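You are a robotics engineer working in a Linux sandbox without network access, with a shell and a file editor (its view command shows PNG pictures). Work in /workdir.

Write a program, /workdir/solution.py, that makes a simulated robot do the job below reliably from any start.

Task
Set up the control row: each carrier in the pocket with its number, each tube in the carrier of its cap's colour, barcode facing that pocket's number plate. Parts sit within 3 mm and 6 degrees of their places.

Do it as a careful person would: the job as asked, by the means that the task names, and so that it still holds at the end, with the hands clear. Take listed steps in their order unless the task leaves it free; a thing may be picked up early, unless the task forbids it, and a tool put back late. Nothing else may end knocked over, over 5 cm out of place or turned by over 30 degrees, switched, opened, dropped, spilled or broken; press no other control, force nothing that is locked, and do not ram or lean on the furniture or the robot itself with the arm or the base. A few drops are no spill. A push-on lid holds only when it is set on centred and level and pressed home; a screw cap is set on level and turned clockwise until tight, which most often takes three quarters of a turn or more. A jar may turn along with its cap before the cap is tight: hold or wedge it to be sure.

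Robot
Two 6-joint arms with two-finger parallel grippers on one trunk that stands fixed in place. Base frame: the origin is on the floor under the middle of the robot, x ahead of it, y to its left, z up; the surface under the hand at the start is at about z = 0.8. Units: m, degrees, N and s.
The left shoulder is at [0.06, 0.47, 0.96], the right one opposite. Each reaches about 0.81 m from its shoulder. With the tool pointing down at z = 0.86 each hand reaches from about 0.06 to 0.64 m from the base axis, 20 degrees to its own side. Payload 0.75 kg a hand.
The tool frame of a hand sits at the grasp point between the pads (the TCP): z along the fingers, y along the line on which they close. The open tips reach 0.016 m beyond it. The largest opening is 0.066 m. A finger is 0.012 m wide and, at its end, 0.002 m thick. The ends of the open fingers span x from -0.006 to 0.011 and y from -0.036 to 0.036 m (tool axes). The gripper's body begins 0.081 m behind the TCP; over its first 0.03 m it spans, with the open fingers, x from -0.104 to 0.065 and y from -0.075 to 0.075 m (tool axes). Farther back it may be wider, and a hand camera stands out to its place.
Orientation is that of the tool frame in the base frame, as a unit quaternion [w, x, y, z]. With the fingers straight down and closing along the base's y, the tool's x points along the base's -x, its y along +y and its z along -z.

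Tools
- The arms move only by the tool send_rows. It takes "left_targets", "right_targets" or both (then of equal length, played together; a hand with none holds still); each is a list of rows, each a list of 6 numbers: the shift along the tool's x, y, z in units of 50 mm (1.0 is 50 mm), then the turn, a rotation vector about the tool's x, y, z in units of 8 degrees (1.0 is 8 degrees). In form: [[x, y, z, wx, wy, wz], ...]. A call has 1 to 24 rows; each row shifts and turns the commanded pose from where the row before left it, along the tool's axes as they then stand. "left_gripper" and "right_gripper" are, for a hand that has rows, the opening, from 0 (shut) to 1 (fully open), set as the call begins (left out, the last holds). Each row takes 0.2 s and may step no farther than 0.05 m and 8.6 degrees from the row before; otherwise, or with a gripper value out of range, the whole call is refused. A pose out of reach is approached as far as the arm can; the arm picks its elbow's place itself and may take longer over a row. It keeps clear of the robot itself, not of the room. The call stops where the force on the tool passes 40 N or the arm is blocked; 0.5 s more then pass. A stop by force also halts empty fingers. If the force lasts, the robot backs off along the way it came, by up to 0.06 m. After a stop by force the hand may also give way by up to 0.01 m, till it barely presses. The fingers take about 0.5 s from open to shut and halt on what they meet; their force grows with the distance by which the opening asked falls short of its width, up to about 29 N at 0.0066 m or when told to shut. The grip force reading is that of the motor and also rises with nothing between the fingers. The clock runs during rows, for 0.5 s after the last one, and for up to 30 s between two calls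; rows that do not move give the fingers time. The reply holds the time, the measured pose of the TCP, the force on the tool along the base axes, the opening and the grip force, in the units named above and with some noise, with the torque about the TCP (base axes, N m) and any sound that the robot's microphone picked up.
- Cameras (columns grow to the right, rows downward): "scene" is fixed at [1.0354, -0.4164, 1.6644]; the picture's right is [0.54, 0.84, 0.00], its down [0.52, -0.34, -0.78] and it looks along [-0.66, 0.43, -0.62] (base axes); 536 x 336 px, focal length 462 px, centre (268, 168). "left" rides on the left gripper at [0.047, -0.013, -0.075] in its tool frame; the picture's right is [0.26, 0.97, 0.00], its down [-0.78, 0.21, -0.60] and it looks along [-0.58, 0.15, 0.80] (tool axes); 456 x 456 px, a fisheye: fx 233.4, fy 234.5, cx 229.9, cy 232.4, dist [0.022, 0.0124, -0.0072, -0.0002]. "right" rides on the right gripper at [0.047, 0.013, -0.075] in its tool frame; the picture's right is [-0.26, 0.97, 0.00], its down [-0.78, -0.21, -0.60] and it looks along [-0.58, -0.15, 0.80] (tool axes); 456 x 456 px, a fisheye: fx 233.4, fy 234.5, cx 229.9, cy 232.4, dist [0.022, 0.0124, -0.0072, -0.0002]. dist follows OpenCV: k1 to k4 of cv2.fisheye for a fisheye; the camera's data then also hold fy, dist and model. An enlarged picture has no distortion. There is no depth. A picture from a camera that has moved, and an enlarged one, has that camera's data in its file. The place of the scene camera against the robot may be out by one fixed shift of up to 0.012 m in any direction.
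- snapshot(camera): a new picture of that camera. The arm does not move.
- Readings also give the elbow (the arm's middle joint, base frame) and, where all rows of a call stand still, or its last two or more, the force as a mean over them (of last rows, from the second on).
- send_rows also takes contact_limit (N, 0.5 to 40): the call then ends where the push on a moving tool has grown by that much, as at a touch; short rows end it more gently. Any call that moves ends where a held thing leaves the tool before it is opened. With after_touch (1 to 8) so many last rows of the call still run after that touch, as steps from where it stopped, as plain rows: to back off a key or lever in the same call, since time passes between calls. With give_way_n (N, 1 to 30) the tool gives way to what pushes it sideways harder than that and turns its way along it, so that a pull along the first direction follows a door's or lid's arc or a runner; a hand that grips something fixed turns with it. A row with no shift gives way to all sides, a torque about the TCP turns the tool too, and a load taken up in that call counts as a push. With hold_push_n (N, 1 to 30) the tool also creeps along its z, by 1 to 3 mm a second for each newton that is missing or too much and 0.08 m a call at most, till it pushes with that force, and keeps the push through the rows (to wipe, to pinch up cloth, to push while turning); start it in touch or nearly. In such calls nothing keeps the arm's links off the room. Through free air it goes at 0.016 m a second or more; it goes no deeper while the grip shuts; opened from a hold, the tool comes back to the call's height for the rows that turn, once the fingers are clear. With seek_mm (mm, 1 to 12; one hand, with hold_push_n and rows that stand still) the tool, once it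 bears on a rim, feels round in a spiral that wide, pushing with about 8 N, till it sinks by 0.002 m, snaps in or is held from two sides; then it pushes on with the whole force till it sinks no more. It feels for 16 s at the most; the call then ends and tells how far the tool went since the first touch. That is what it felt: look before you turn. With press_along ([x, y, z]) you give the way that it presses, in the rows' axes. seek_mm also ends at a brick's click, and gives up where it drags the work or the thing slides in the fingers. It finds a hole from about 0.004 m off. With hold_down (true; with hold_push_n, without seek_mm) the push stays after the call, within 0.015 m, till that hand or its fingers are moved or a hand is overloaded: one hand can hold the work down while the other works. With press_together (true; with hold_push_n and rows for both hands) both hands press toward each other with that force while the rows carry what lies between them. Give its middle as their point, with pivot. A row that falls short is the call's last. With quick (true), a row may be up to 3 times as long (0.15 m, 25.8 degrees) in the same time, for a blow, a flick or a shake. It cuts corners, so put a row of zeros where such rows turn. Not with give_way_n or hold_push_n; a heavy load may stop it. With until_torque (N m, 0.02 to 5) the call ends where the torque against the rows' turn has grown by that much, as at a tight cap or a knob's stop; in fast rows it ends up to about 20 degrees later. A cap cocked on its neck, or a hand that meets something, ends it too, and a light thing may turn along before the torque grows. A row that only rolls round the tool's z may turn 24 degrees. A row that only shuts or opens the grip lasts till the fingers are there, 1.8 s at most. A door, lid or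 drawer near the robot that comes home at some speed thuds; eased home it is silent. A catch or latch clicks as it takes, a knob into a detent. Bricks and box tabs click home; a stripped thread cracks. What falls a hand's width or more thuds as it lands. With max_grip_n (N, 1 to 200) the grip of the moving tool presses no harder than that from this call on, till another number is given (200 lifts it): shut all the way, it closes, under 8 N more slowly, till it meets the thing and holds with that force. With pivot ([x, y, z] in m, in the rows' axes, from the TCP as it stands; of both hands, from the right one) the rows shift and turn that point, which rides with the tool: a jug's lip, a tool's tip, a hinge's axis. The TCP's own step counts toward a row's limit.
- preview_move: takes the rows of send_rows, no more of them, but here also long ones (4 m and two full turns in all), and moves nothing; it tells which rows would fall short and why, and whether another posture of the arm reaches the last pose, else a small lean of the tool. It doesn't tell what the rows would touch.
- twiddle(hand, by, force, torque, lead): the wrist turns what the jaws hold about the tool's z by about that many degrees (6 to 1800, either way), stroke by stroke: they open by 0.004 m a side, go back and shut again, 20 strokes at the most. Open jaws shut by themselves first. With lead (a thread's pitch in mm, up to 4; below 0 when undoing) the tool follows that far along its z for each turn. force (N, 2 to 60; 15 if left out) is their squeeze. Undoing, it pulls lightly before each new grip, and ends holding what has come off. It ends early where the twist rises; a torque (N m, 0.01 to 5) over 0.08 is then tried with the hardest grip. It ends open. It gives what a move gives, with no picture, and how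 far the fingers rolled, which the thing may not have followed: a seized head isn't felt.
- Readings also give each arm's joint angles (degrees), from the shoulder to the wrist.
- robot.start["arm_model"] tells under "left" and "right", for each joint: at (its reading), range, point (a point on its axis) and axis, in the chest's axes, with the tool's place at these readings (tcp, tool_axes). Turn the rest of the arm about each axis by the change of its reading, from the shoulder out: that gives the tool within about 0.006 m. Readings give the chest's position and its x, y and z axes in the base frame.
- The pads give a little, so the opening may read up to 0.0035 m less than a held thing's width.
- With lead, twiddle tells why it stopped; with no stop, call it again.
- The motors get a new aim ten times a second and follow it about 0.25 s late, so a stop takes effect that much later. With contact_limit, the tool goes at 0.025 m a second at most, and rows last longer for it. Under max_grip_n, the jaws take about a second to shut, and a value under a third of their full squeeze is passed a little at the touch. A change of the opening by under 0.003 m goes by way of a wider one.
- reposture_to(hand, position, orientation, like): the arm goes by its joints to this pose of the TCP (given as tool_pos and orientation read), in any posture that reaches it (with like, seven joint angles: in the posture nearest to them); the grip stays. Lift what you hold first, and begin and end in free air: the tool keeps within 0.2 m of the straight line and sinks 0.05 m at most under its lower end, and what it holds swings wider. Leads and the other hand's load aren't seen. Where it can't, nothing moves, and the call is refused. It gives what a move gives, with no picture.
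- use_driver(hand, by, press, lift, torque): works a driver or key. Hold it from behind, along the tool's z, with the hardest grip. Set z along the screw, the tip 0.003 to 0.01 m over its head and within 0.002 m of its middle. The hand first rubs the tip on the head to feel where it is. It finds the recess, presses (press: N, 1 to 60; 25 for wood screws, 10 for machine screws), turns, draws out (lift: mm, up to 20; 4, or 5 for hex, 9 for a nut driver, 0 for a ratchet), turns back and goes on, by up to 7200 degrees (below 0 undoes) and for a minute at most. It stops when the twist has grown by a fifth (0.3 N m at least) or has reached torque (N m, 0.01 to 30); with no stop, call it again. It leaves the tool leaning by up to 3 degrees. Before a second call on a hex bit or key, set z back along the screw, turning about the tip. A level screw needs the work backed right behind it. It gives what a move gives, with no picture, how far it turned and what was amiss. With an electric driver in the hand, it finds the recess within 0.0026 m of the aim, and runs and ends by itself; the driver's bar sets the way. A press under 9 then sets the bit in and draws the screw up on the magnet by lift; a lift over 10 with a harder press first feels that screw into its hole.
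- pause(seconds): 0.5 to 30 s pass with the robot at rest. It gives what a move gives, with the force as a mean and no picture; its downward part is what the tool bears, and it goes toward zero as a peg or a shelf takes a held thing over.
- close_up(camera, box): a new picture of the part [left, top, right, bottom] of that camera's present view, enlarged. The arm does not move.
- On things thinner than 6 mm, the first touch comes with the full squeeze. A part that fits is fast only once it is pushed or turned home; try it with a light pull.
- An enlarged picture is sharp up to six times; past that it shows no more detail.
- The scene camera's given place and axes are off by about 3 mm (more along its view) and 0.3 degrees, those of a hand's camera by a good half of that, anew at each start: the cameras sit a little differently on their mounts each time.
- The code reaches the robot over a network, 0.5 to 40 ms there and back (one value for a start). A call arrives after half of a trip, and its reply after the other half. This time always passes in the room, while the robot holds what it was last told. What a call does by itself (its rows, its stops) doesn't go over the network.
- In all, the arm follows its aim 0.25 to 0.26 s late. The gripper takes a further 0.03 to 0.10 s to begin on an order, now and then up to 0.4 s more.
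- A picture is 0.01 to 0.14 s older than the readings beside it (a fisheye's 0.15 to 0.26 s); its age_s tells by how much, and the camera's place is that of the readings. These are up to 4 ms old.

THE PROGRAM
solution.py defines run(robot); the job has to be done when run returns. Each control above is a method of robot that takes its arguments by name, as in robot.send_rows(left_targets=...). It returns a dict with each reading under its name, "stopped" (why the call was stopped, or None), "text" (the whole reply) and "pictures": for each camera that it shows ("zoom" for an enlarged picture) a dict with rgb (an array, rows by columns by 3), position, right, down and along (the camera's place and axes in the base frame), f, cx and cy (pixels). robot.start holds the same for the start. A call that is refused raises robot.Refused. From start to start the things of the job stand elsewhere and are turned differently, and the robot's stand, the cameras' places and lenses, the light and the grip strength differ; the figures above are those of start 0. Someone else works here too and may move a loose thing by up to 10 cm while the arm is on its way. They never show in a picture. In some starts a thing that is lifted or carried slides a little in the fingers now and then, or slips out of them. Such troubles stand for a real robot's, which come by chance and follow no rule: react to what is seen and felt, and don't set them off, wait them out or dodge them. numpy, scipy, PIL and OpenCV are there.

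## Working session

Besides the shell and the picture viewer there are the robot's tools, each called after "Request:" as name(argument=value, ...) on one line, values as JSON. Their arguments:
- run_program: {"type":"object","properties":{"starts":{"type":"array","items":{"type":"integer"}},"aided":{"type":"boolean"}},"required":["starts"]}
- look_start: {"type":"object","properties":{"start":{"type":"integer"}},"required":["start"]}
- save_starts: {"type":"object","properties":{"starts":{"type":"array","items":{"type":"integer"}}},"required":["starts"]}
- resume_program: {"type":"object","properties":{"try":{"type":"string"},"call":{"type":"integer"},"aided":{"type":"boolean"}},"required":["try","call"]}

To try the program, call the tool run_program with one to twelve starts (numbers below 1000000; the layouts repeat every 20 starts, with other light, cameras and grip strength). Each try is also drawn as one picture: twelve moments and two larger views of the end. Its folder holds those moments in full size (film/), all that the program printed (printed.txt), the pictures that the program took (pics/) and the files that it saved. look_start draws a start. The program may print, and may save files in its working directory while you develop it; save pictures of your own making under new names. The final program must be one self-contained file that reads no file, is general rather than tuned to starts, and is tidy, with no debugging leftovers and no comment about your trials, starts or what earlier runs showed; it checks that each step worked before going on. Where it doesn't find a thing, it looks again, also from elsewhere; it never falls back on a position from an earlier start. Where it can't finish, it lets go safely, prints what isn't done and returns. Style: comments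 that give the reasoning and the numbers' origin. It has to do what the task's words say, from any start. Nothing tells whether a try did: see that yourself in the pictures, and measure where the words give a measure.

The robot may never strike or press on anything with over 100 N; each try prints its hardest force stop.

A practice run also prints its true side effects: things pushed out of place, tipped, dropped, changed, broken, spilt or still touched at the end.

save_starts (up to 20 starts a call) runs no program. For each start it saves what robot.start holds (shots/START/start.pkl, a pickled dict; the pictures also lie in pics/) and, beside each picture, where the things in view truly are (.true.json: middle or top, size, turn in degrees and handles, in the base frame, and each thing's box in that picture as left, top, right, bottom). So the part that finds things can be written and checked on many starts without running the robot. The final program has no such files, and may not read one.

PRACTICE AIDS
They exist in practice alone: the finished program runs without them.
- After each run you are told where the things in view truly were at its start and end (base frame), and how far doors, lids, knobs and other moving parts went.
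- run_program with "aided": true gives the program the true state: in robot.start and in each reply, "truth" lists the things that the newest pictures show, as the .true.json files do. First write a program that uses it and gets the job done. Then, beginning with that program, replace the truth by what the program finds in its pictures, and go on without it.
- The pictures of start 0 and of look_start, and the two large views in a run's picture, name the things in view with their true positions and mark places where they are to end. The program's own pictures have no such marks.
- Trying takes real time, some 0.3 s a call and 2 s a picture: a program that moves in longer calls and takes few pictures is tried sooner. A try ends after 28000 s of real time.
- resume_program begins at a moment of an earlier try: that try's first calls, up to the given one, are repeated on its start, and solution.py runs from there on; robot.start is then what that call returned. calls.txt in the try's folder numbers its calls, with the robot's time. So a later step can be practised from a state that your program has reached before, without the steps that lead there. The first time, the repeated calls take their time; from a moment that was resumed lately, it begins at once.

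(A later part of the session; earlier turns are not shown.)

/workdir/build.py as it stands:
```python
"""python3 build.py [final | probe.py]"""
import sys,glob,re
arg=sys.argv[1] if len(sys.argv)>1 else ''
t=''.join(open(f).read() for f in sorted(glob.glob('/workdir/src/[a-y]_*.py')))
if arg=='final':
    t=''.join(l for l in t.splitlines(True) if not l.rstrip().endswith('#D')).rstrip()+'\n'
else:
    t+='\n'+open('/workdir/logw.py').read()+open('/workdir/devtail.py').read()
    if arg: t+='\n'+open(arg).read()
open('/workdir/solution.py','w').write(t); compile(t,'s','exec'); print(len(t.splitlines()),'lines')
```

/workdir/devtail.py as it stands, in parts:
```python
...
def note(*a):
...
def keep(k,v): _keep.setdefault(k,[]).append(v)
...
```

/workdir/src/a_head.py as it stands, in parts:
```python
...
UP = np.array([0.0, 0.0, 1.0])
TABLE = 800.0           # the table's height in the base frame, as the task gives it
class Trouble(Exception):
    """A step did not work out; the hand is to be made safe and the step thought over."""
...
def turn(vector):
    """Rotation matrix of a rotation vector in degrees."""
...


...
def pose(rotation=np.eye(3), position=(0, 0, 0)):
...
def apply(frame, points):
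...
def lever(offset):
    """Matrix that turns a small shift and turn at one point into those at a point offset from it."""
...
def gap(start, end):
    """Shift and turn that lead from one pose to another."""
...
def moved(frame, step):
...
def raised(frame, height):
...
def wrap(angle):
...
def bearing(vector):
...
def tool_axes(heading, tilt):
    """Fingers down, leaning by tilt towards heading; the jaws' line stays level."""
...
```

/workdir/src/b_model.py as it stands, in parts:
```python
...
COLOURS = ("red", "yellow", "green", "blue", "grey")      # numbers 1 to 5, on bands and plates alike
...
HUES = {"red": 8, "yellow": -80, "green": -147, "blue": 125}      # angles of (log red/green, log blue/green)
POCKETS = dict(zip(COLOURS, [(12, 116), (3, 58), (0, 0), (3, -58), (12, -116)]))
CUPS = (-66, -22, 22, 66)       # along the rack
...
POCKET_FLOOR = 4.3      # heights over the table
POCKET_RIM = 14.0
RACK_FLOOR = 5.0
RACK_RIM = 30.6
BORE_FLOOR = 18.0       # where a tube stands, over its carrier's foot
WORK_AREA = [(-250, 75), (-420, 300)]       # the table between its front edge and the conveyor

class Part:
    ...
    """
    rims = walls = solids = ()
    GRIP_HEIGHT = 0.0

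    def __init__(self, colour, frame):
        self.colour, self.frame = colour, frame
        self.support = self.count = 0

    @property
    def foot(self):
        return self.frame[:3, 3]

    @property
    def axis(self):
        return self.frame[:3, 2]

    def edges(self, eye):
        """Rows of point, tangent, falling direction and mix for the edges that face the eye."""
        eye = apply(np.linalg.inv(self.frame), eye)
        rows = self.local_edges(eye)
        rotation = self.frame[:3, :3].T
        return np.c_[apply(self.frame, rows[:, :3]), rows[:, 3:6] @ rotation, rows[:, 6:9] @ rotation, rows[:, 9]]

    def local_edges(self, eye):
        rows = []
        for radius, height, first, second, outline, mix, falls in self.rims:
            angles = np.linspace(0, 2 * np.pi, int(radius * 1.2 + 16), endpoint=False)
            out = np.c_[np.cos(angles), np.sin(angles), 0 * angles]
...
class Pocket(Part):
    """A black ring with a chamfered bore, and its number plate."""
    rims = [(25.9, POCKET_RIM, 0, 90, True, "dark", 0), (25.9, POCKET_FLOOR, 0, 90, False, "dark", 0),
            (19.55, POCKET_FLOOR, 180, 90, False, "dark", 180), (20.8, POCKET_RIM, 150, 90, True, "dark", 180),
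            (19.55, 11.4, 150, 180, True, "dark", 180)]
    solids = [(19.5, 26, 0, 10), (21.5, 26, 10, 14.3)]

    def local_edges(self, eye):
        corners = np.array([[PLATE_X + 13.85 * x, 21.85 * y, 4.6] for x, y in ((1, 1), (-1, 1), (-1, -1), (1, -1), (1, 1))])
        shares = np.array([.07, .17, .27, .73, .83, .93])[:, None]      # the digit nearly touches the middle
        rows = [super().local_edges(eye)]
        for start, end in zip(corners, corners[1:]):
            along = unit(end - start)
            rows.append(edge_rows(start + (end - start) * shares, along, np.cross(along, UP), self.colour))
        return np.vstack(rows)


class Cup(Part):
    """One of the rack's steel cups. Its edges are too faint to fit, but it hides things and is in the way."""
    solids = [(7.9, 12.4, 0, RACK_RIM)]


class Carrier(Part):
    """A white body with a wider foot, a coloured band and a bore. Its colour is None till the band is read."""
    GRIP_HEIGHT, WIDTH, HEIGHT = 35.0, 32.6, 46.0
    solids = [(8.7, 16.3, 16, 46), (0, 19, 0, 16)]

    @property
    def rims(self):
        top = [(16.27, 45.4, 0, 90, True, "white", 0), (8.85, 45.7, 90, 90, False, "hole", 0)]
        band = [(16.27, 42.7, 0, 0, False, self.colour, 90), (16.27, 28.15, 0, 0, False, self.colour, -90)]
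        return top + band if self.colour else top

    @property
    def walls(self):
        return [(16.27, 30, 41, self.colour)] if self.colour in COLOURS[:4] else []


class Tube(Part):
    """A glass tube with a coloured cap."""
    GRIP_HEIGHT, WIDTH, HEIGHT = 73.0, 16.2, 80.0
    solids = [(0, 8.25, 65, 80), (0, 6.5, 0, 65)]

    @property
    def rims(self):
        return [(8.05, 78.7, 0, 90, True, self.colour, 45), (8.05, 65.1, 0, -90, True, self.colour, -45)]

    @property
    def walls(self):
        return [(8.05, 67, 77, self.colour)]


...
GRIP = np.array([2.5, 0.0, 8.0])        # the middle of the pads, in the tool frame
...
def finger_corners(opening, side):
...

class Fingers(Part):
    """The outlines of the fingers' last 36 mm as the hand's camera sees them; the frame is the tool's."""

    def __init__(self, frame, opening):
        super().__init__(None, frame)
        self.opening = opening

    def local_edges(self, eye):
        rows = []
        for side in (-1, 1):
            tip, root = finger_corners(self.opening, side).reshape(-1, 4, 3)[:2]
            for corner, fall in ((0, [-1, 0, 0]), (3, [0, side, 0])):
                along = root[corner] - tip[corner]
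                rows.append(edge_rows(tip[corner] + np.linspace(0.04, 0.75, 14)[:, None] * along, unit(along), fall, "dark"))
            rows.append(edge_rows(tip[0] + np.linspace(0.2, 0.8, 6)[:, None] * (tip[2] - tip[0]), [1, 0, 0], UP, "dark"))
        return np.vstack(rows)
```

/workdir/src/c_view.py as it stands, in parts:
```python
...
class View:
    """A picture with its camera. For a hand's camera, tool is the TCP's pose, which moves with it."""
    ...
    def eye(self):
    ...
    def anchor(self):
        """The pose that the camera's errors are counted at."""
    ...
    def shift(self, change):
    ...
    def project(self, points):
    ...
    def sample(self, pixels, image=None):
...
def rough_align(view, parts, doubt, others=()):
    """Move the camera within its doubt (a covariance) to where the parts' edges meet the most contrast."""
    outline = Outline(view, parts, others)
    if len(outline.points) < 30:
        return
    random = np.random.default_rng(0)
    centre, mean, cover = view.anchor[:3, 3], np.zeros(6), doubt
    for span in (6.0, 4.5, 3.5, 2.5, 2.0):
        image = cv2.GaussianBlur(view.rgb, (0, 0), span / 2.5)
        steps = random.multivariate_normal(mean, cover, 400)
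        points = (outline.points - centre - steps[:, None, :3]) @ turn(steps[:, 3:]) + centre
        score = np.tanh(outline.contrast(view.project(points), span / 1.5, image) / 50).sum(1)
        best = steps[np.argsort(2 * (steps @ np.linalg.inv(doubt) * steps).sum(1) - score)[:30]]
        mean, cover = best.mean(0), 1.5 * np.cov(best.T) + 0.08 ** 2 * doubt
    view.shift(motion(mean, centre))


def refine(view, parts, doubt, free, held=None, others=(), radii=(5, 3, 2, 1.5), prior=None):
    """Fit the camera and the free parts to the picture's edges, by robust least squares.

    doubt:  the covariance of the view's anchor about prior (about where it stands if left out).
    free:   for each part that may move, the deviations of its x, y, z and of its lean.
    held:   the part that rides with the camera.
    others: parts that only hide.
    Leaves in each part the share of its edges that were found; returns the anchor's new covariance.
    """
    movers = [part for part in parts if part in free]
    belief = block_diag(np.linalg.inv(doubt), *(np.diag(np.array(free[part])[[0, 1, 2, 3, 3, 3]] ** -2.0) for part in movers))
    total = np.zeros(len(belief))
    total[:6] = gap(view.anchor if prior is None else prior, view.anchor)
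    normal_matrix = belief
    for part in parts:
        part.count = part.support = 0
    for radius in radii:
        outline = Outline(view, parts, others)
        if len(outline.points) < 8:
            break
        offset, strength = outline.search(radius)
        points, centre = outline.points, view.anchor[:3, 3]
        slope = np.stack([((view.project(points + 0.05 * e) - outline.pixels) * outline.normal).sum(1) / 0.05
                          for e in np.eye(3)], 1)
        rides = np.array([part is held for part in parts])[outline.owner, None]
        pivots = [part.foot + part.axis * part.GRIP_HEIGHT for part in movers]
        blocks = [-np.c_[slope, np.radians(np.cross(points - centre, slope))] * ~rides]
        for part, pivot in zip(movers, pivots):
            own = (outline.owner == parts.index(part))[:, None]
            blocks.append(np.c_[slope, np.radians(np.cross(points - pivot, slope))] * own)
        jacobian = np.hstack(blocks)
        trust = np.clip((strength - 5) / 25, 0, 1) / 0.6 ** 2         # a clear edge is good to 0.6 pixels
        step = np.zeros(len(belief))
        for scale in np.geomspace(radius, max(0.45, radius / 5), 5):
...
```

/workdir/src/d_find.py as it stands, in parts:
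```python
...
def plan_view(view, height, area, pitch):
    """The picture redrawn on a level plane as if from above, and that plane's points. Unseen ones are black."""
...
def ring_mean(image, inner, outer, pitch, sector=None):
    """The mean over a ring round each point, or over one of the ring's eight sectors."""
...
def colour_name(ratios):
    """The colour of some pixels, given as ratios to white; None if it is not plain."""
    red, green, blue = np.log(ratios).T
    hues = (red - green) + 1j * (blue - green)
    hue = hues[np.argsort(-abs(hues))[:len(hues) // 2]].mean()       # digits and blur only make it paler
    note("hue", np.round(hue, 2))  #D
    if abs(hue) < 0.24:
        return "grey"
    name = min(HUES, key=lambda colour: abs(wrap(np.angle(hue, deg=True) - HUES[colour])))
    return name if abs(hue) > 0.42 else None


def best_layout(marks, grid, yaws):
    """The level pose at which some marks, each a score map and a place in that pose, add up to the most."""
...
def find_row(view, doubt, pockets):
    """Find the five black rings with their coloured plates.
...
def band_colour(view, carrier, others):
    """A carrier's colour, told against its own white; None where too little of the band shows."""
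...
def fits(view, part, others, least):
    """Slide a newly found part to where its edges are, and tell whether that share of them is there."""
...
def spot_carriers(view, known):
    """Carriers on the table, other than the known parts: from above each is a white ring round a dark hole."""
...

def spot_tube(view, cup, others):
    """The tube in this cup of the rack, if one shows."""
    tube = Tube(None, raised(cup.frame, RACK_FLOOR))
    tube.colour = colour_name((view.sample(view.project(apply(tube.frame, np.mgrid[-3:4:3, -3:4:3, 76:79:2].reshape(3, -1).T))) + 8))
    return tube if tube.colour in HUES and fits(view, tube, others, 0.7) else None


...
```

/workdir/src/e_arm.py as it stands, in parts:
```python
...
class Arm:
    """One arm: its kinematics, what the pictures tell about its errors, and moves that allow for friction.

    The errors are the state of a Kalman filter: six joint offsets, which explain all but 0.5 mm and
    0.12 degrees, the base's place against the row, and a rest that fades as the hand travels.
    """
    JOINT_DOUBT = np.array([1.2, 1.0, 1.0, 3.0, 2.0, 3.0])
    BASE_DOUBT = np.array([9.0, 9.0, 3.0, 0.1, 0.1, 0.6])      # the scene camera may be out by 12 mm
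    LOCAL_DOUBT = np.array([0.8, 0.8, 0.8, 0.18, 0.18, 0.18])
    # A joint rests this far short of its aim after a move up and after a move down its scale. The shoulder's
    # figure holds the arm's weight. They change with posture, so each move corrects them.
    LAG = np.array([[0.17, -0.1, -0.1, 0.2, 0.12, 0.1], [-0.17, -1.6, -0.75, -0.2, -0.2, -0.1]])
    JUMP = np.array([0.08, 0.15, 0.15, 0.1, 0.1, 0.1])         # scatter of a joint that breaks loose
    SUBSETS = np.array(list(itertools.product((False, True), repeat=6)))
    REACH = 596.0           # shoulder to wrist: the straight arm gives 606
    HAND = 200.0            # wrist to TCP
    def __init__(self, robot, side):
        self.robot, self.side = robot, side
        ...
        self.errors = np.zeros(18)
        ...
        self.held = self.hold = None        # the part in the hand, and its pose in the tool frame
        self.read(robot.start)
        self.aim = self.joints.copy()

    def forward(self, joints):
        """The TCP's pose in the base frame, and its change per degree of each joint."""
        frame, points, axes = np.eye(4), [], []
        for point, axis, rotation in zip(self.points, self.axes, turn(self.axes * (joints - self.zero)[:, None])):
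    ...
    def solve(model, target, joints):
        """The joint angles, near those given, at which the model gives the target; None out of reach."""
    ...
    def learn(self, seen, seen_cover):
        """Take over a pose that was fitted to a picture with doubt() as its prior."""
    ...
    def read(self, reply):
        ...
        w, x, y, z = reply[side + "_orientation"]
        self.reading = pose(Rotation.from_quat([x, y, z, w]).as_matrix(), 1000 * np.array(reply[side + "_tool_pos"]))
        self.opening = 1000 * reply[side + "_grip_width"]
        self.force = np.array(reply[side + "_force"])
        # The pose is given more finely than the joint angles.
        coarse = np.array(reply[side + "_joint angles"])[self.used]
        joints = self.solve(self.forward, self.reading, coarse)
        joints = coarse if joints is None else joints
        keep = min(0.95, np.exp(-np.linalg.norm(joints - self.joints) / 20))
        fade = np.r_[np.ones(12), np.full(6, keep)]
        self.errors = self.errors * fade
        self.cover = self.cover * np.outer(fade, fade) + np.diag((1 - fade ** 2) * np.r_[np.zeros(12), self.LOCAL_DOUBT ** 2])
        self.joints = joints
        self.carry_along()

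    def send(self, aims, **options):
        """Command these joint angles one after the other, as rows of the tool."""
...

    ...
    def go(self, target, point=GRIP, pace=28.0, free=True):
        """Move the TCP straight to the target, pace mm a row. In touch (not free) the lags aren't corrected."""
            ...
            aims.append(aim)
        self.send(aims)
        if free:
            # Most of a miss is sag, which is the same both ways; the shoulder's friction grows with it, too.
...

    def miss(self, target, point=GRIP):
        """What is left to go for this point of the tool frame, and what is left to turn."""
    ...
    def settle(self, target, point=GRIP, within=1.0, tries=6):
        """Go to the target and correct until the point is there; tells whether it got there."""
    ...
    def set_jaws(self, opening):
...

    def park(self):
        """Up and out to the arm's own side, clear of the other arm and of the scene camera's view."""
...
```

View /workdir/v/a.png

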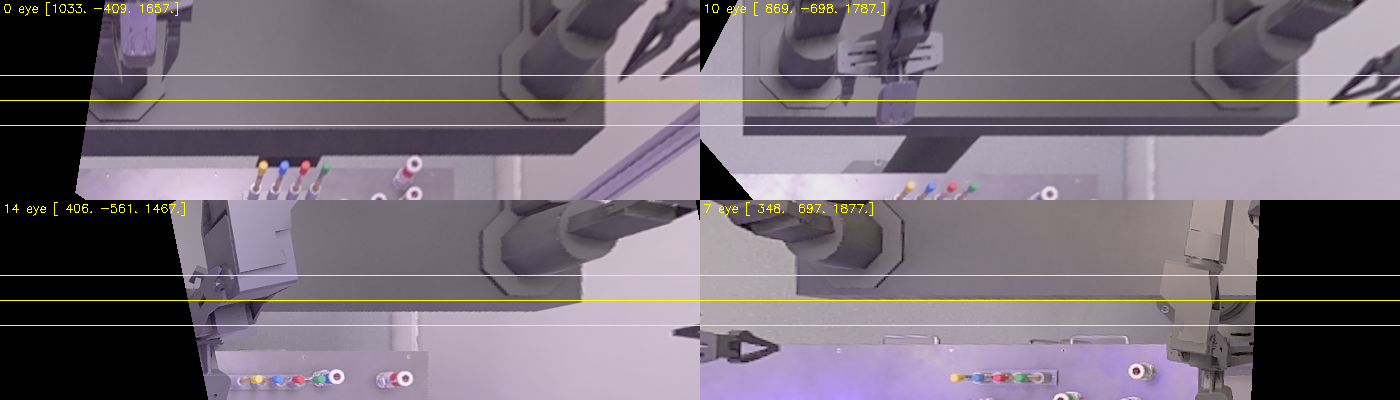

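```bash
cd /workdir && python3 - <<'E'
s=open('/workdir/src/d_find.py').read()
s=s.replace('''    note("hue", np.round(hue, 2))  #D
    if abs(hue) < 0.24:
''','''    if abs(hue - 0.08j) < 0.28:         # the grey is a little blue
''').replace("abs(hue) > 0.42","abs(hue) > 0.45")
i=s.index('def spot_tube(')
s=s[:i]+'''def spot_tube(view, place, others):
    """The tube that stands in a cup of the rack at this place, if one shows."""
    tube = Tube(None, pose(position=(*place[:2], RACK_FLOOR)))
    cap = apply(tube.frame, list(itertools.product((-3, 0, 3), (-3, 0, 3), (76, 78))))
    tube.colour = colour_name(view.sample(view.project(cap)) + 8)
    return tube if tube.colour in HUES and fits(view, tube, others, 0.7) else None


def spot_rack(view, others):
    """The tubes in the rack, found as coloured caps in a line; none if fewer than three are plain."""
    pitch = 1.5
    rgb, grid = plan_view(view, RACK_FLOOR + 72.5, WORK_AREA, pitch)        # the caps' middles
    spots = [cv2.GaussianBlur(image, (0, 0), 4.5 / pitch) - np.maximum(ring_mean(image, 14, 20, pitch), 0)
             for image in (tint(rgb, colour) for colour in HUES)]
    caps = np.sqrt(np.clip(np.max(spots, 0), 0, 1))
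    rack = best_layout([(caps, (0, y)) for y in CUPS], grid, range(-90, 90, 2))
    tubes = [tube for y in CUPS if (tube := spot_tube(view, apply(rack, [0, y, 0]), others))]
    return tubes if len({tube.colour for tube in tubes}) == len(tubes) >= 3 else []


'''
open('/workdir/src/d_find.py','w').write(s)

s=open('/workdir/src/c_view.py').read()
s=s.replace('''def refine(''','''def rough_place(view, part, slack, others=()):
    """The same search for one part, of which x, y, z and lean are that unsure, before a known camera."""
    arm = lever(view.anchor[:3, 3] - part.grip_point)
    before = view.frame
    rough_align(view, [part], arm @ np.diag([*slack, slack[3], 0.01]) ** 2 @ arm.T, others)
    change = before @ np.linalg.inv(view.frame)
    view.shift(change)
    part.frame = change @ part.frame


def refine(''').replace("[part.foot + part.axis * part.GRIP_HEIGHT for part in movers]","[part.grip_point for part in movers]")
s=s.replace("[[0, 1, 2, 3, 3, 3]] ** -2.0)","[[0, 1, 2, 3, 3, 3]] ** -2.0)")
s=s.replace('''    if len(outline.points) < 30:
        return''','''    if len(outline.points) < 20:
        return''')
open('/workdir/src/c_view.py','w').write(s)

s=open('/workdir/src/b_model.py').read()
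s=s.replace('''        self.support = self.count = 0
''','''        self.count = self.support = 0       # how many of its edges the last picture should show, and the share found
        self.seat = None                    # the pocket, cup or carrier that it stands in
''').replace('''    def edges(self, eye):''','''    @property
    def lean(self):
        return np.degrees(np.arccos(min(self.axis[2], 1.0)))

    @property
    def grip_point(self):
        return self.foot + self.GRIP_HEIGHT * self.axis

    def __str__(self):
        return f"{self.colour or 'unread'} {type(self).__name__.lower()}"

    def edges(self, eye):''')
s=s.replace('''    """A black ring with a chamfered bore, and its number plate."""
''','''    """A black ring with a chamfered bore, and its number plate."""
    FLOOR, RIM = POCKET_FLOOR, POCKET_RIM
''').replace('''    solids = [(7.9, 12.4, 0, RACK_RIM)]
''','''    FLOOR, RIM = RACK_FLOOR, 30.6
    solids = [(7.9, 12.4, 0, RIM)]

    def __init__(self, place):
        super().__init__("rack", pose(position=(*place[:2], 0)))
''').replace('''    GRIP_HEIGHT, WIDTH, HEIGHT = 35.0, 32.6, 46.0
''','''    GRIP_HEIGHT, WIDTH, HEIGHT = 35.0, 32.6, 46.0
    FLOOR, RIM = 18.0, 46.0
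''').replace('''RACK_RIM = 30.6
BORE_FLOOR = 18.0       # where a tube stands, over its carrier's foot
''','').replace('''    """A glass tube with a coloured cap."""''','''    """A glass tube with a coloured cap. Its frame's x points through the barcode, once that is read."""''')
s=s.replace('''class Fingers(Part):''','''def box_points(low, high, pitch=12.0):
    sides = [np.linspace(a, b, int((b - a) / pitch) + 2) for a, b in zip(low, high)]
    points = np.array(list(itertools.product(*sides)))
    return points[((points == low) | (points == high)).any(1)]


def hand_points(opening, camera):
    """Points on the fingers, their rail, the camera and the bracket across from it, in the tool frame."""
    points = [box_points((-32, -76, -100), (32, 76, -81)), box_points(camera - 18, camera + 18),
              box_points((-106, -30, -125), (-32, 30, -92), 16.0)]
    for side in (-1, 1):
        sections = finger_corners(opening, side).reshape(-1, 4, 3)
        points += [np.linspace(a, b, 9 if k == 0 else 3).reshape(-1, 3) for k, (a, b) in enumerate(zip(sections, sections[1:]))]
    return np.vstack(points)


class Fingers(Part):''')
s=s.replace('''WORK_AREA =''','''# What stands fixed round the row, as from and to x, from and to y, and height: the conveyor, the frame's tall
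# post and its side rail. The robot's own deck is given in the base frame.
FURNITURE = [(64, 600, -900, 0, 110), (85, 600, 0, 125, 110), (76, 106, 233, 266, 900), (205, 600, 170, 205, 160)]
DECK = (-300, 178, -620, 620, 832)
WORK_AREA =''')
open('/workdir/src/b_model.py','w').write(s)

s=open('/workdir/src/e_arm.py').read()
s=s.replace("np.array([9.0, 9.0, 3.0, 0.1, 0.1, 0.6])      # the scene camera may be out by 12 mm","np.array([11.0, 11.0, 3.0, 0.1, 0.1, 0.5])    # the scene camera's place may be out by 12 mm")
s=s.replace('''        self.read(robot.start)
        self.aim = self.joints.copy()
''','''        self.read(robot.start)
        self.aim = self.joints.copy()
        # The camera's pose in the tool frame: as the robot has it, and as the fingers in its pictures have it.
        self.given_mount = np.linalg.inv(self.reading) @ View(robot.start["pictures"][side]).frame
        self.mount, self.mount_shifts = self.given_mount, []
''')
s=s.replace('''        self.reading = pose(Rotation.from_quat([x, y, z, w]).as_matrix(), 1000 * np.array(reply[side + "_tool_pos"]))
        self.opening = 1000 * reply[side + "_grip_width"]
        self.force = np.array(reply[side + "_force"])
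        # The pose is given more finely than the joint angles.
        coarse = np.array(reply[side + "_joint angles"])[self.used]
        joints = self.solve(self.forward, self.reading, coarse)
        joints = coarse if joints is None else joints
''','''        self.opening = 1000 * reply[side + "_grip_width"]
        self.force = np.array(reply[side + "_force"])
        self.update(pose(Rotation.from_quat([x, y, z, w]).as_matrix(), 1000 * np.array(reply[side + "_tool_pos"])),
                    np.array(reply[side + "_joint angles"])[self.used])

    def update(self, reading, coarse):
        """Take in a reading of the TCP, which is finer than those of the joints."""
        self.reading = reading
        joints = self.solve(self.forward, reading, coarse)
        joints = coarse if joints is None else joints
''')
s=s.replace('''    def send(self, aims, **options):''','''    def view(self):
        """A new picture from the hand, placed by what is known so far."""
        view = View(self.robot.snapshot(camera=self.side)["pictures"][self.side], opening=self.opening)
        self.update(view.frame @ np.linalg.inv(self.given_mount), self.joints)
        if self.held is None and len(self.mount_shifts) < 3:
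            view.frame = self.given_mount
            fingers = Fingers(np.eye(4), self.opening)
            refine(view, [fingers], np.eye(6) * 1e-8, {fingers: (3, 3, 3, 0.01)}, radii=(12, 8, 4, 2, 1.5))
            note("fingers", self.side, fingers.foot, fingers.support)  #D
            if fingers.support > 0.7:
                self.mount_shifts.append(-fingers.foot)
                self.mount = pose(position=np.median(self.mount_shifts, 0)) @ self.given_mount
        view.tool, view.frame = self.tool, self.tool @ self.mount
        return view

    def send(self, aims, **options):''')
s=s.replace('''        self.send(aims)
''','''        self.send(aims + [aim])         # a still row, as a picture shows the hand a quarter second ago
''')
open('/workdir/src/e_arm.py','w').write(s)
E
cat > src/f_station.py <<'E'
# ---------------------------------------------------------------- what is on the table

class Station:
    """The parts on the table as far as they have been seen, kept up to date by every picture."""

    # How far x, y, z and lean may have changed since the last picture.
    RESTING = (1.5, 1.5, 0.1, 0.1)
    IN_POCKET = (0.4, 0.4, 0.1, 0.1)
    IN_HAND = (1.5, 1.5, 2.0, 3.0)
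    LET_GO = (2.5, 2.5, 3.5, 4.0)

    def __init__(self, robot):
        self.robot = robot
        self.pockets = [Pocket(colour, pose(position=(*POCKETS[colour], 0))) for colour in COLOURS]
        self.cups, self.loose = [], []
        self.base = self.scene = None       # the base's and the scene camera's poses

    def get(self, kind, colour):
        return next((part for part in self.pockets + self.loose if type(part) is kind and part.colour == colour), None)

    def missing(self):
        wanted = [(Carrier, colour) for colour in COLOURS] + [(Tube, colour) for colour in HUES]
        return [kind(colour, None) for kind, colour in wanted if not self.get(kind, colour)]

    def locate(self, view, doubt):
        """Find the row in a view that is given in the base frame."""
        view.shift(pose(position=(0, 0, -TABLE)))
        change = find_row(view, doubt, self.pockets)
        if change is not None:
            self.base = change @ pose(position=(0, 0, -TABLE))
        return change is not None

    def watch(self, area=None):
        """Search the scene camera's picture, or its close-up of an area. Arms and posts may hide things in it."""
        view = View(self.robot.snapshot(camera="scene")["pictures"]["scene"])
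        if self.scene is None:
            if not self.locate(view, np.diag([8, 8, 8, 0.3, 0.3, 0.3]) ** 2):
                return
            self.scene = view.frame
        view.frame = self.scene
        if area is not None:
            pixels = view.project(np.array(list(itertools.product(*area, (0, 90)))))
            box = [*np.clip(pixels.min(0), 0, view.size), *np.clip(pixels.max(0), 0, view.size)]
            view = View(self.robot.close_up(camera="scene", box=[float(edge) for edge in box])["pictures"]["zoom"])
            view.frame = self.scene
        refine(view, self.pockets + self.loose, np.diag([0.5, 0.5, 0.5, 0.03, 0.03, 0.03]) ** 2, {}, others=self.cups)
        self.search(view)

    def look(self, arm, unsure=None):
        """Fit a picture from the hand. It corrects the arm, the part in the hand and the others that show.

        unsure is a part that has just been let go. A part that should show and does not is forgotten.
        """
        view, held = arm.view(), arm.held
        parts = self.pockets + self.loose
        before = {part: part.frame for part in parts}
        prior, doubt = view.tool, arm.doubt()
        slack = {part: self.IN_POCKET if isinstance(part.seat, Pocket) else self.RESTING for part in self.loose}
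        special = held or unsure
        steady = [part for part in parts if part is not special]
        rough_align(view, steady, doubt, self.cups + [special] * bool(special))
        if held:
            held.frame = view.tool @ arm.hold
        if special:
            slack[special] = self.IN_HAND if held else self.LET_GO
            rough_place(view, special, self.LET_GO, steady)
        cover = refine(view, parts, doubt, slack, held, self.cups, prior=prior)
        sound = sum(part.count for part in steady if part.support > 0.5) >= max(60, 0.4 * sum(part.count for part in steady))
        note("look", arm.side, "SOUND" if sound else "UNSOUND", gap(prior, view.tool), " ".join(f"{str(p)[:3]}{type(p).__name__[0]}{p.count}:{p.support:.2f}" for p in parts if p.count > 20))  #D
        keep("look", (len(self.robot.log) - 1, view.frame, view.tool, view.opening, [(type(p).__name__, p.colour, p.frame) for p in parts]))  #D
        for part in parts:
            if part.support < 0.5 or part.count < 18:
                part.frame = before[part]
        if held and held.frame is not before[held]:
            arm.hold = np.linalg.inv(view.tool) @ held.frame
        if sound:
            arm.learn(view.tool, cover)
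            for part in self.loose[:]:
                if part is not special and part.count >= 30 and part.support < 0.3:
                    note("forget", part)  #D
                    self.loose.remove(part)
        self.search(view)
        return view

    def search(self, view):
        """Add the parts that are new in a fitted view, or that someone has moved."""
        shown = [part for part in self.loose if part.support > 0.5]
        for part in shown:
            if part.colour is None:
                part.colour = band_colour(view, part, shown)
                self.add(part)
        found = spot_carriers(view, self.pockets + shown)
        if any(isinstance(part, Tube) for part in self.missing()):
            free = [cup for cup in self.cups if not any(part.seat is cup for part in self.loose)]
            found += [tube for cup in free if (tube := spot_tube(view, cup.foot, shown))]
            found += spot_rack(view, self.pockets) if len(self.cups) < len(CUPS) else []
        for part in found:
            if not any(np.linalg.norm(part.foot - other.foot) < 15 for other in self.loose):
                self.add(part)

    def add(self, part):
        """Take in a part, unless one of its kind and colour shows elsewhere."""
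        note("add", part, part.foot, part.support)  #D
        twins = [other for other in self.loose if other is not part and part.colour and str(other) == str(part)]
        if any(twin.support > 0.5 for twin in twins):
            part.colour = None
            return
        self.loose = [other for other in self.loose if other is not part and other not in twins] + [part]
        if isinstance(part, Tube):
            part.seat = next((cup for cup in self.cups if np.hypot(*(cup.foot - part.foot)[:2]) < 15), None) or Cup(part.foot)
            self.cups += [part.seat] * (part.seat not in self.cups)

    def obstacles(self, *but):
        """Everything in the way but these parts."""
        pillars = [(*(part.foot + part.axis * high)[:2], outer, part.foot[2] + high * part.axis[2])
                   for part in self.pockets + self.cups + self.loose if part not in but for _, outer, _, high in part.solids[:1]]
        deck = apply(self.base, list(itertools.product(DECK[:2], DECK[2:4], DECK[4:])))
        boxes = [*FURNITURE, (deck[:, 0].min(), deck[:, 0].max(), deck[:, 1].min(), deck[:, 1].max(), deck[0, 2])]
        return Obstacles(np.array(pillars), np.array(boxes + [(-900, 900, -900, 900, POCKET_FLOOR)]))


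class Obstacles:
    """Pillars (x, y, radius, top) and boxes (from and to x, from and to y, top). None of them overhangs."""

    def __init__(self, pillars, boxes):
        self.pillars, self.boxes = pillars, boxes
        self.tops = np.r_[pillars[:, 3], boxes[:, 4]]

    def beside(self, points):
        x, y, (px, py, radius, _), (x0, x1, y0, y1, _) = points[:, :1], points[:, 1:2], self.pillars.T, self.boxes.T
        return np.c_[np.hypot(x - px, y - py) - radius, np.maximum(np.maximum(x0 - x, x - x1), np.maximum(y0 - y, y - y1))]

    def clearance(self, points):
        return np.maximum(self.beside(points), points[:, 2:] - self.tops).min()

    def rise(self, points, margin):
        """How far the points have to be raised to be clear by margin."""
        return np.where(self.beside(points) < margin, self.tops + margin - points[:, 2:], -np.inf).max()


E
cat > src/g_plan.py <<'E'
# ---------------------------------------------------------------- choosing how to take and set down a part

TILTS = np.array([0, 8, 16, 24, 30, 36, 42, 48])
HEADINGS = np.arange(-180, 180, 5)
TRAVEL_MARGIN = 14.0    # a long move may end 5 mm off, and bow by as much


class Transfer:
    """A way to move a part: the arm, the tool's tilt, and its headings when it takes and when it sets down."""

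    def __init__(self, cost, arm, part, seat, place, tilt, first, second):
        self.cost, self.arm, self.part, self.seat, self.place = cost, arm, part, seat, place
        self.tilt, self.first, self.second = tilt, first, second


def grip_pose(point, heading, tilt):
    axes = tool_axes(heading, tilt)
    return pose(axes, point - axes @ GRIP)


def approach_opening(part):
    return part.WIDTH + 14      # room for 2 mm of error, four times over on the far side


def pose_costs(arm, point, opening, obstacles):
    """What speaks against gripping at this point, for each tilt and heading; infinite if it can't be done."""
    costs = np.full((len(TILTS), len(HEADINGS)), np.inf)
    hand, shoulder = hand_points(opening, arm.mount[:3, 3]), arm.shoulder
    outward = bearing(point - shoulder)
    for (i, tilt), (j, heading) in itertools.product(enumerate(TILTS), enumerate(HEADINGS)):
        sideways = abs(wrap(heading - outward))
        if sideways > 110:                  # the wrist's joints have their ends not far beyond
            continue
        tool = grip_pose(point, heading, tilt)
        wrist = tool[:3, 3] - arm.HAND * tool[:3, 2] - shoulder
        stretch = np.hypot(np.hypot(*wrist[:2]), abs(wrist[2] + 35) + 35)       # also 70 mm higher, on the way in
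        if stretch < arm.REACH and (room := obstacles.clearance(apply(tool, hand))) > 3.5:
            # A nearly straight arm moves coarsely, and a slight tilt lets the camera see under the part.
            costs[i, j] = (((tilt - 12) / 22) ** 2 + (sideways / 80) ** 2 + (max(stretch - 555, 0) / 28) ** 2
                           + (max(14 - room, 0) / 5) ** 2)
    return costs


def plan_transfer(station, arms, part, seat, place=None, swivel=None):
    """The best way to bring a part into a seat or to a place on the table, turned by swivel if that is given."""
    place = seat.foot + seat.FLOOR * UP if seat else place
    obstacles, best = station.obstacles(part), None
    for arm in arms:
        first = pose_costs(arm, part.grip_point, approach_opening(part), obstacles)
        if np.isinf(first).all():
            continue
        second = pose_costs(arm, place + part.GRIP_HEIGHT * UP, part.WIDTH + 10, obstacles)
        costs = first[:, :, None] + second[:, None, :]
        change = HEADINGS - HEADINGS[:, None]
        if swivel is None:
            costs += (change / 150) ** 2
        else:
            # What is left of the turn takes another transfer. The barcode should face the camera on the way in.
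            left = abs(change - swivel)
            costs += np.where(left <= 2.5, 0, 12 + left / 8) + (HEADINGS / 55) ** 4
        i, j, k = np.unravel_index(costs.argmin(), costs.shape)
        if costs[i, j, k] < (best.cost if best else np.inf):
            best = Transfer(costs[i, j, k], arm, part, seat, place, TILTS[i], HEADINGS[j], HEADINGS[k])
    return best


def free_places(station, part):
    """Places on the bare table in front of the row, the roomiest first."""
    places = np.array(list(itertools.product(range(-185, -84, 20), range(-240, 221, 20), [0.0])))
    others = [other.foot[:2] for other in station.cups + station.loose if other is not part]
    room = np.linalg.norm(places[:, None, :2] - np.array(others), axis=2).min(1)
    return places[room > 58][np.argsort(-np.minimum(room, 90)[room > 58], kind="stable")]


def plan_relay(station, arms, carrier, seat):
    """For a carrier that no one arm can bring all the way: the first leg, to where the other arm can take it."""
    shoulders = np.array([arm.shoulder for arm in arms])
    places = sorted(free_places(station, carrier), key=lambda place: np.linalg.norm(shoulders - place, axis=1).max())
    best = None
    for place in places[:4]:
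        first = plan_transfer(station, arms, carrier, None, place)
        frame, carrier.frame = carrier.frame, pose(position=place)
        second = plan_transfer(station, arms, carrier, seat) if first else None
        carrier.frame = frame
        if second and np.hypot(*(place - carrier.foot)[:2]) > 25:
            first.cost += second.cost + 5
            best = first if best is None or first.cost < best.cost else best
    return best


E
cat > src/h_job.py <<'E'
# ---------------------------------------------------------------- the job

class Job:
    def __init__(self, robot):
        self.station = Station(robot)
        self.arms = [Arm(robot, side) for side in ("left", "right")]
        self.busy = None        # the arm that is out over the table

    # ------------------------------------------------------------ getting about

    def use(self, arm):
        """Make way for this arm, or for none."""
        if self.busy not in (None, arm):
            self.leave(self.busy)
        self.busy = arm

    def leave(self, arm):
        self.travel(arm, arm.rest_pose())

    def load_points(self, arm):
        points = hand_points(arm.opening, arm.mount[:3, 3])
        if arm.held:
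            _, radius, _, _ = arm.held.solids[-1]
            points = np.vstack([points, apply(arm.hold, box_points((-radius, -radius, 0), (radius, radius, 20), 20.0))])
        return points

    def travel(self, arm, target):
        """Up as far as need be, across, and down to the target."""
        start, points, obstacles = arm.tool, self.load_points(arm), self.station.obstacles(arm.held)
        whole = gap(start, target)
        path = [moved(start, whole * share) for share in np.linspace(0, 1, int(np.linalg.norm(whole[:3]) / 15) + 6)]
        rises = np.array([obstacles.rise(apply(tool, points), TRAVEL_MARGIN) for tool in path])
        level = max(tool[2, 3] + rise for tool, rise in zip(path, rises))
        note("travel", arm.side, start[:3, 3], target[:3, 3], rises.max(), level)  #D
        if level > 300:
            raise Trouble("the frame's post is in the way")
        if rises.max() > 2:
            for tool in (start, target):
                if level > tool[2, 3] + 2:
                    arm.go(raised(tool, level - tool[2, 3]))
        arm.go(target)

    def survey(self, arm, place, sideways=0):
        """Look down on a place from high enough to see a hand's breadth round it."""
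        self.use(arm)
        offset = np.array([*place, 170.0]) - arm.shoulder
        offset[:2] *= min(1.0, 520 / np.hypot(*offset[:2]))
        self.travel(arm, pose(tool_axes(bearing(offset) * 0.6 + sideways, 10), arm.shoulder + offset))
        self.station.look(arm)

    # ------------------------------------------------------------ one transfer

    def sight(self, arm, part):
        """Look, and make sure that the part is where the hand is about to take it."""
        expected = part.foot
        self.station.look(arm)
        if part not in self.station.loose or part.support < 0.5 or np.linalg.norm(part.foot - expected) > 8:
            raise Trouble(f"the {part} is not where it was")
        check(self.station, part)  #D

    def take(self, plan):
        arm, part = plan.arm, plan.part

        def grip(height=0.0):
            return raised(grip_pose(part.grip_point, plan.first, plan.tilt), height)

        over = part.HEIGHT - part.GRIP_HEIGHT + 10      # the fingertips pass the part's top here
        arm.set_jaws(approach_opening(part))
        self.travel(arm, grip(over + 22))
        self.sight(arm, part)
        arm.go(grip(over + 6))
        arm.settle(grip(over + 6), within=2.0)
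        self.sight(arm, part)
        arm.go(grip(4), pace=10)
        self.sight(arm, part)
        if not arm.settle(grip(), within=1.0) and np.linalg.norm(arm.miss(grip())[:3]) > 3.5:
            raise Trouble(f"the hand does not get round the {part}")
        arm.set_jaws(0)
        note("SHUT", part, arm.opening, arm.miss(grip()))  #D
        if not part.WIDTH - 4.5 < arm.opening < part.WIDTH + 1.5:
            raise Trouble(f"the fingers did not close on the {part}")
        arm.held, arm.hold = part, np.linalg.inv(arm.tool) @ part.frame
        seat, part.seat = part.seat, None
        arm.go(raised(arm.tool, seat.RIM - seat.FLOOR + 12 if seat else 14), pace=10)
        self.check_hold(arm)

    def check_hold(self, arm):
        self.station.look(arm)
        part = arm.held
        note("HOLD", part, arm.opening, apply(np.linalg.inv(arm.tool), part.grip_point) - GRIP, part.axis, part.support)  #D
        check(self.station, part)  #D
        if arm.opening < part.WIDTH - 4.5:
            arm.held = None
            self.station.loose.remove(part)
            raise Trouble(f"the {part} slipped out of the fingers")

    def set_down(self, plan):
        arm, part, seat = plan.arm, plan.part, plan.seat
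        depth = seat.RIM - seat.FLOOR if seat else 0.0

        def tool_at(height):
            """The tool's pose for the part upright and that far over its place."""
            upright = turn(np.degrees(np.cross(part.axis, UP)))
            tool = upright @ arm.tool[:3, :3]
            rotation = turn(UP * wrap(plan.second + 90 - bearing(tool[:, 1]))) @ tool
            place = seat.foot + seat.FLOOR * UP if seat else plan.place
            return pose(rotation, place + height * UP - rotation @ arm.hold[:3, 3])

        self.travel(arm, tool_at(depth + TRAVEL_MARGIN + 2))
        self.check_hold(arm)
        for _ in range(4):
            arm.go(tool_at(depth + 5), arm.hold[:3, 3], pace=10)
            self.check_hold(arm)
            arm.settle(tool_at(depth + 3), arm.hold[:3, 3], within=0.8)
            for _ in range(int(depth / 4) + 5):
                height = arm.miss(tool_at(0), arm.hold[:3, 3])[2] * -1
                arm.go(tool_at(max(height - 6, -4)), arm.hold[:3, 3], pace=6, free=False)
                now = -arm.miss(tool_at(0), arm.hold[:3, 3])[2]
                note("down", now)  #D
                if now > height - 1.0:
                    break
            self.check_hold(arm)
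            now = -arm.miss(tool_at(0), arm.hold[:3, 3])[2]
            note("DOWN", now)  #D
            if now < 2.0:
                break
        arm.held = None
        arm.set_jaws(part.WIDTH + 9)
        part.seat = seat
        arm.go(raised(arm.tool, part.HEIGHT - part.GRIP_HEIGHT + 24), pace=10)
        self.station.look(arm, unsure=part)
        place = seat.foot + seat.FLOOR * UP if seat else plan.place
        note("PLACED", part, part.foot - place, part.lean, part.support)  #D
        check(self.station, part)  #D
        part.frame = pose(position=(*part.foot[:2], place[2]))

    # ------------------------------------------------------------ the whole

    def prepare(self):
        station = self.station
        for arm in self.arms:
            arm.park()
        station.watch([(-230, 70), (-250, 0)])
        station.watch([(-230, 70), (0, 270)])
        for arm in self.arms:
            arm.base = station.base
        for arm, side in zip(self.arms[::-1], (-1, 1)):
            self.survey(arm, (-60, 110 * side))
            self.survey(arm, (-100, 30 * side), -25 * side)

    def run(self):
        station = self.station
        self.prepare()
        for _ in range(12):
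            plans = []
            for carrier in station.loose:
                if isinstance(carrier, Carrier) and carrier.colour and carrier.seat is None:
                    pocket = station.get(Pocket, carrier.colour)
                    plan = plan_transfer(station, self.arms, carrier, pocket)
                    plan = plan if plan and plan.cost < 8 else min(filter(None, [plan, plan_relay(station, self.arms, carrier, pocket)]), key=lambda p: p.cost, default=None)
                    plans += [plan] if plan else []
            if not plans:
                break
            self.carry_out(min(plans, key=lambda plan: plan.cost + 2 * (plan.arm is not self.busy)))
        for colour in HUES:
            tube = station.get(Tube, colour)
            plan = plan_transfer(station, self.arms, tube, station.get(Carrier, colour), swivel=wrap(180 - {"red": -130, "yellow": 145, "green": -170, "blue": 115}[colour]))
            self.carry_out(plan)
        self.use(None)

    def carry_out(self, plan):
        note("PLAN", plan.part, plan.arm.side, plan.seat, plan.place, "cost", plan.cost, "tilt", plan.tilt, plan.first, plan.second)  #D
        self.use(plan.arm)
        try:
            self.take(plan)
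            self.set_down(plan)
        except Trouble as trouble:
            print(trouble)
            note("TROUBLE", trouble)  #D
            plan.arm.go(raised(plan.arm.tool, 40))


def run(robot):
    Job(robot).run()
E
python3 - <<'E'
s=open('/workdir/src/e_arm.py').read()
i=s.index('    def park(self)')
s=s[:i]+'''    def rest_pose(self, base=None):
        """Up and out to the arm's own side, clear of the other arm and of the scene camera's view."""
        return (self.base if base is None else base) @ pose(tool_axes(0, 0), (280, np.sign(self.points[1, 1]) * 430, 1060))

    def park(self):
        """Go to rest by the joints, which also tells exactly where the command stands."""
        rest = self.rest_pose(np.eye(4))
        self.aim = self.solve(self.forward, rest, self.zero)
        like = np.zeros(7)
        like[self.used] = self.aim
        self.read(self.robot.reposture_to(hand=self.side, position=(rest[:3, 3] / 1000).tolist(), orientation=[0, 0, 1, 0],
                                          like=like.tolist()))


'''
open('/workdir/src/e_arm.py','w').write(s)
s=open('/workdir/devtail.py').read()
s+='''
_org=[None]
def check(station,part):
    L=_robot[0].log
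    if 'truth' not in L[0][2]: return
    T={t['name']:t for t in L[0][2]['truth']}
    o=np.array(T['red capped control tube']['centre'])*1000+[150,98,0]; o[2]=800
    name=part.colour+(' banded carrier' if isinstance(part,Carrier) else ' capped control tube')
    for t in L[-1][2].get('truth',[]):
        if t['name']==name:
            c=np.array(t['centre'])*1000-o; m=part.foot+part.axis*part.HEIGHT/2
            note('   truth',part,'at',c,'est-true',m-c,'tilt',t['tilt'],'est',part.lean,'yaw',t['yaw'],'label',wrap(t['yaw']-90.),'est',bearing(part.frame[:3,0]))
'''
open('/workdir/devtail.py','w').write(s)
E
python3 build.py; cat > n.sh <<'E'
#!/bin/bash
# n.sh RUN [grep pattern] [from call] [to call]
d=$(ls -d /workdir/runs/*$1* | tail -1); cat $d/printed.txt | tail -15
grep -E "${2:-.}" $d/notes.txt | awk -v a=${3:-0} -v b=${4:-99999} '$1>=a && $1<=b' | sed 's/  */ /g; s/\[ /[/g' | cut -c1-${W:-190}
E
chmod +x n.sh
```

```text
1300 lines
```

Request:
run_program(starts=[0], aided=true)

```text
start 0: the program ran to its end; ended at 400 s after 298 calls; force stops 0; side effects: none; picture: runs/011_start0/film.png
truly, at the start (base frame, m): red banded carrier middle [0.265, 0.175, 0.823], turned -127.0 degrees; yellow banded carrier middle [0.332, 0.175, 0.823], turned 11.0 degrees; green banded carrier middle [0.345, 0.098, 0.823], turned -117.0 degrees; blue banded carrier middle [0.358, 0.021, 0.823], turned 151.0 degrees; grey banded carrier middle [0.436, 0.216, 0.823], turned 11.0 degrees; red capped control tube middle [0.305, -0.078, 0.845], turned -40.0 degrees; yellow capped control tube middle [0.305, -0.166, 0.845], turned -125.0 degrees; green capped control tube middle [0.305, -0.034, 0.845], turned -80.0 degrees; blue capped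 control tube middle [0.305, -0.122, 0.845], turned -155.0 degrees; far left drawer middle [0.378, -0.006, 0.626], slid to 0.0 (shut 0.0, open 0.36)
truly, at the end (base frame, m): red banded carrier middle [0.468, 0.135, 0.828], turned -118.0 degrees; yellow banded carrier middle [0.459, 0.077, 0.828], turned 12.0 degrees; green banded carrier middle [0.456, 0.019, 0.828], turned -127.0 degrees; blue banded carrier middle [0.459, -0.038, 0.828], turned 172.0 degrees; grey banded carrier middle [0.468, -0.097, 0.828], turned -2.0 degrees; red capped control tube middle [0.468, 0.134, 0.863], turned -90.0 degrees; yellow capped control tube middle [0.459, 0.076, 0.863], turned -90.0 degrees; green capped control tube middle [0.456, 0.019, 0.863], turned -92.0 degrees; blue capped control tube middle [0.459, -0.038, 0.863], turned -89.0 degrees; flat-top tube carrier middle [0.559, -0.546, 0.913], turned -65.0 degrees; sample tube middle [0.61, -0.539, 0.946], turned -30.0 degrees; funnel-mouth tube carrier middle [0.61, -0.539, 0.913], turned -80.0 degrees; middle left drawer middle [0.378, -0.485, 0.626], slid to 0.0 (shut 0.0, open 0.36)
truly, parts that move: far left drawer slides from 0 (shut) to 360 (open) mm: 0 at the start, 0 to 0 on the way, 0 at the end; middle left drawer slides from 0 (shut) to 360 (open) mm: 0 at the start, 0 to 0 on the way, 0 at the end
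```

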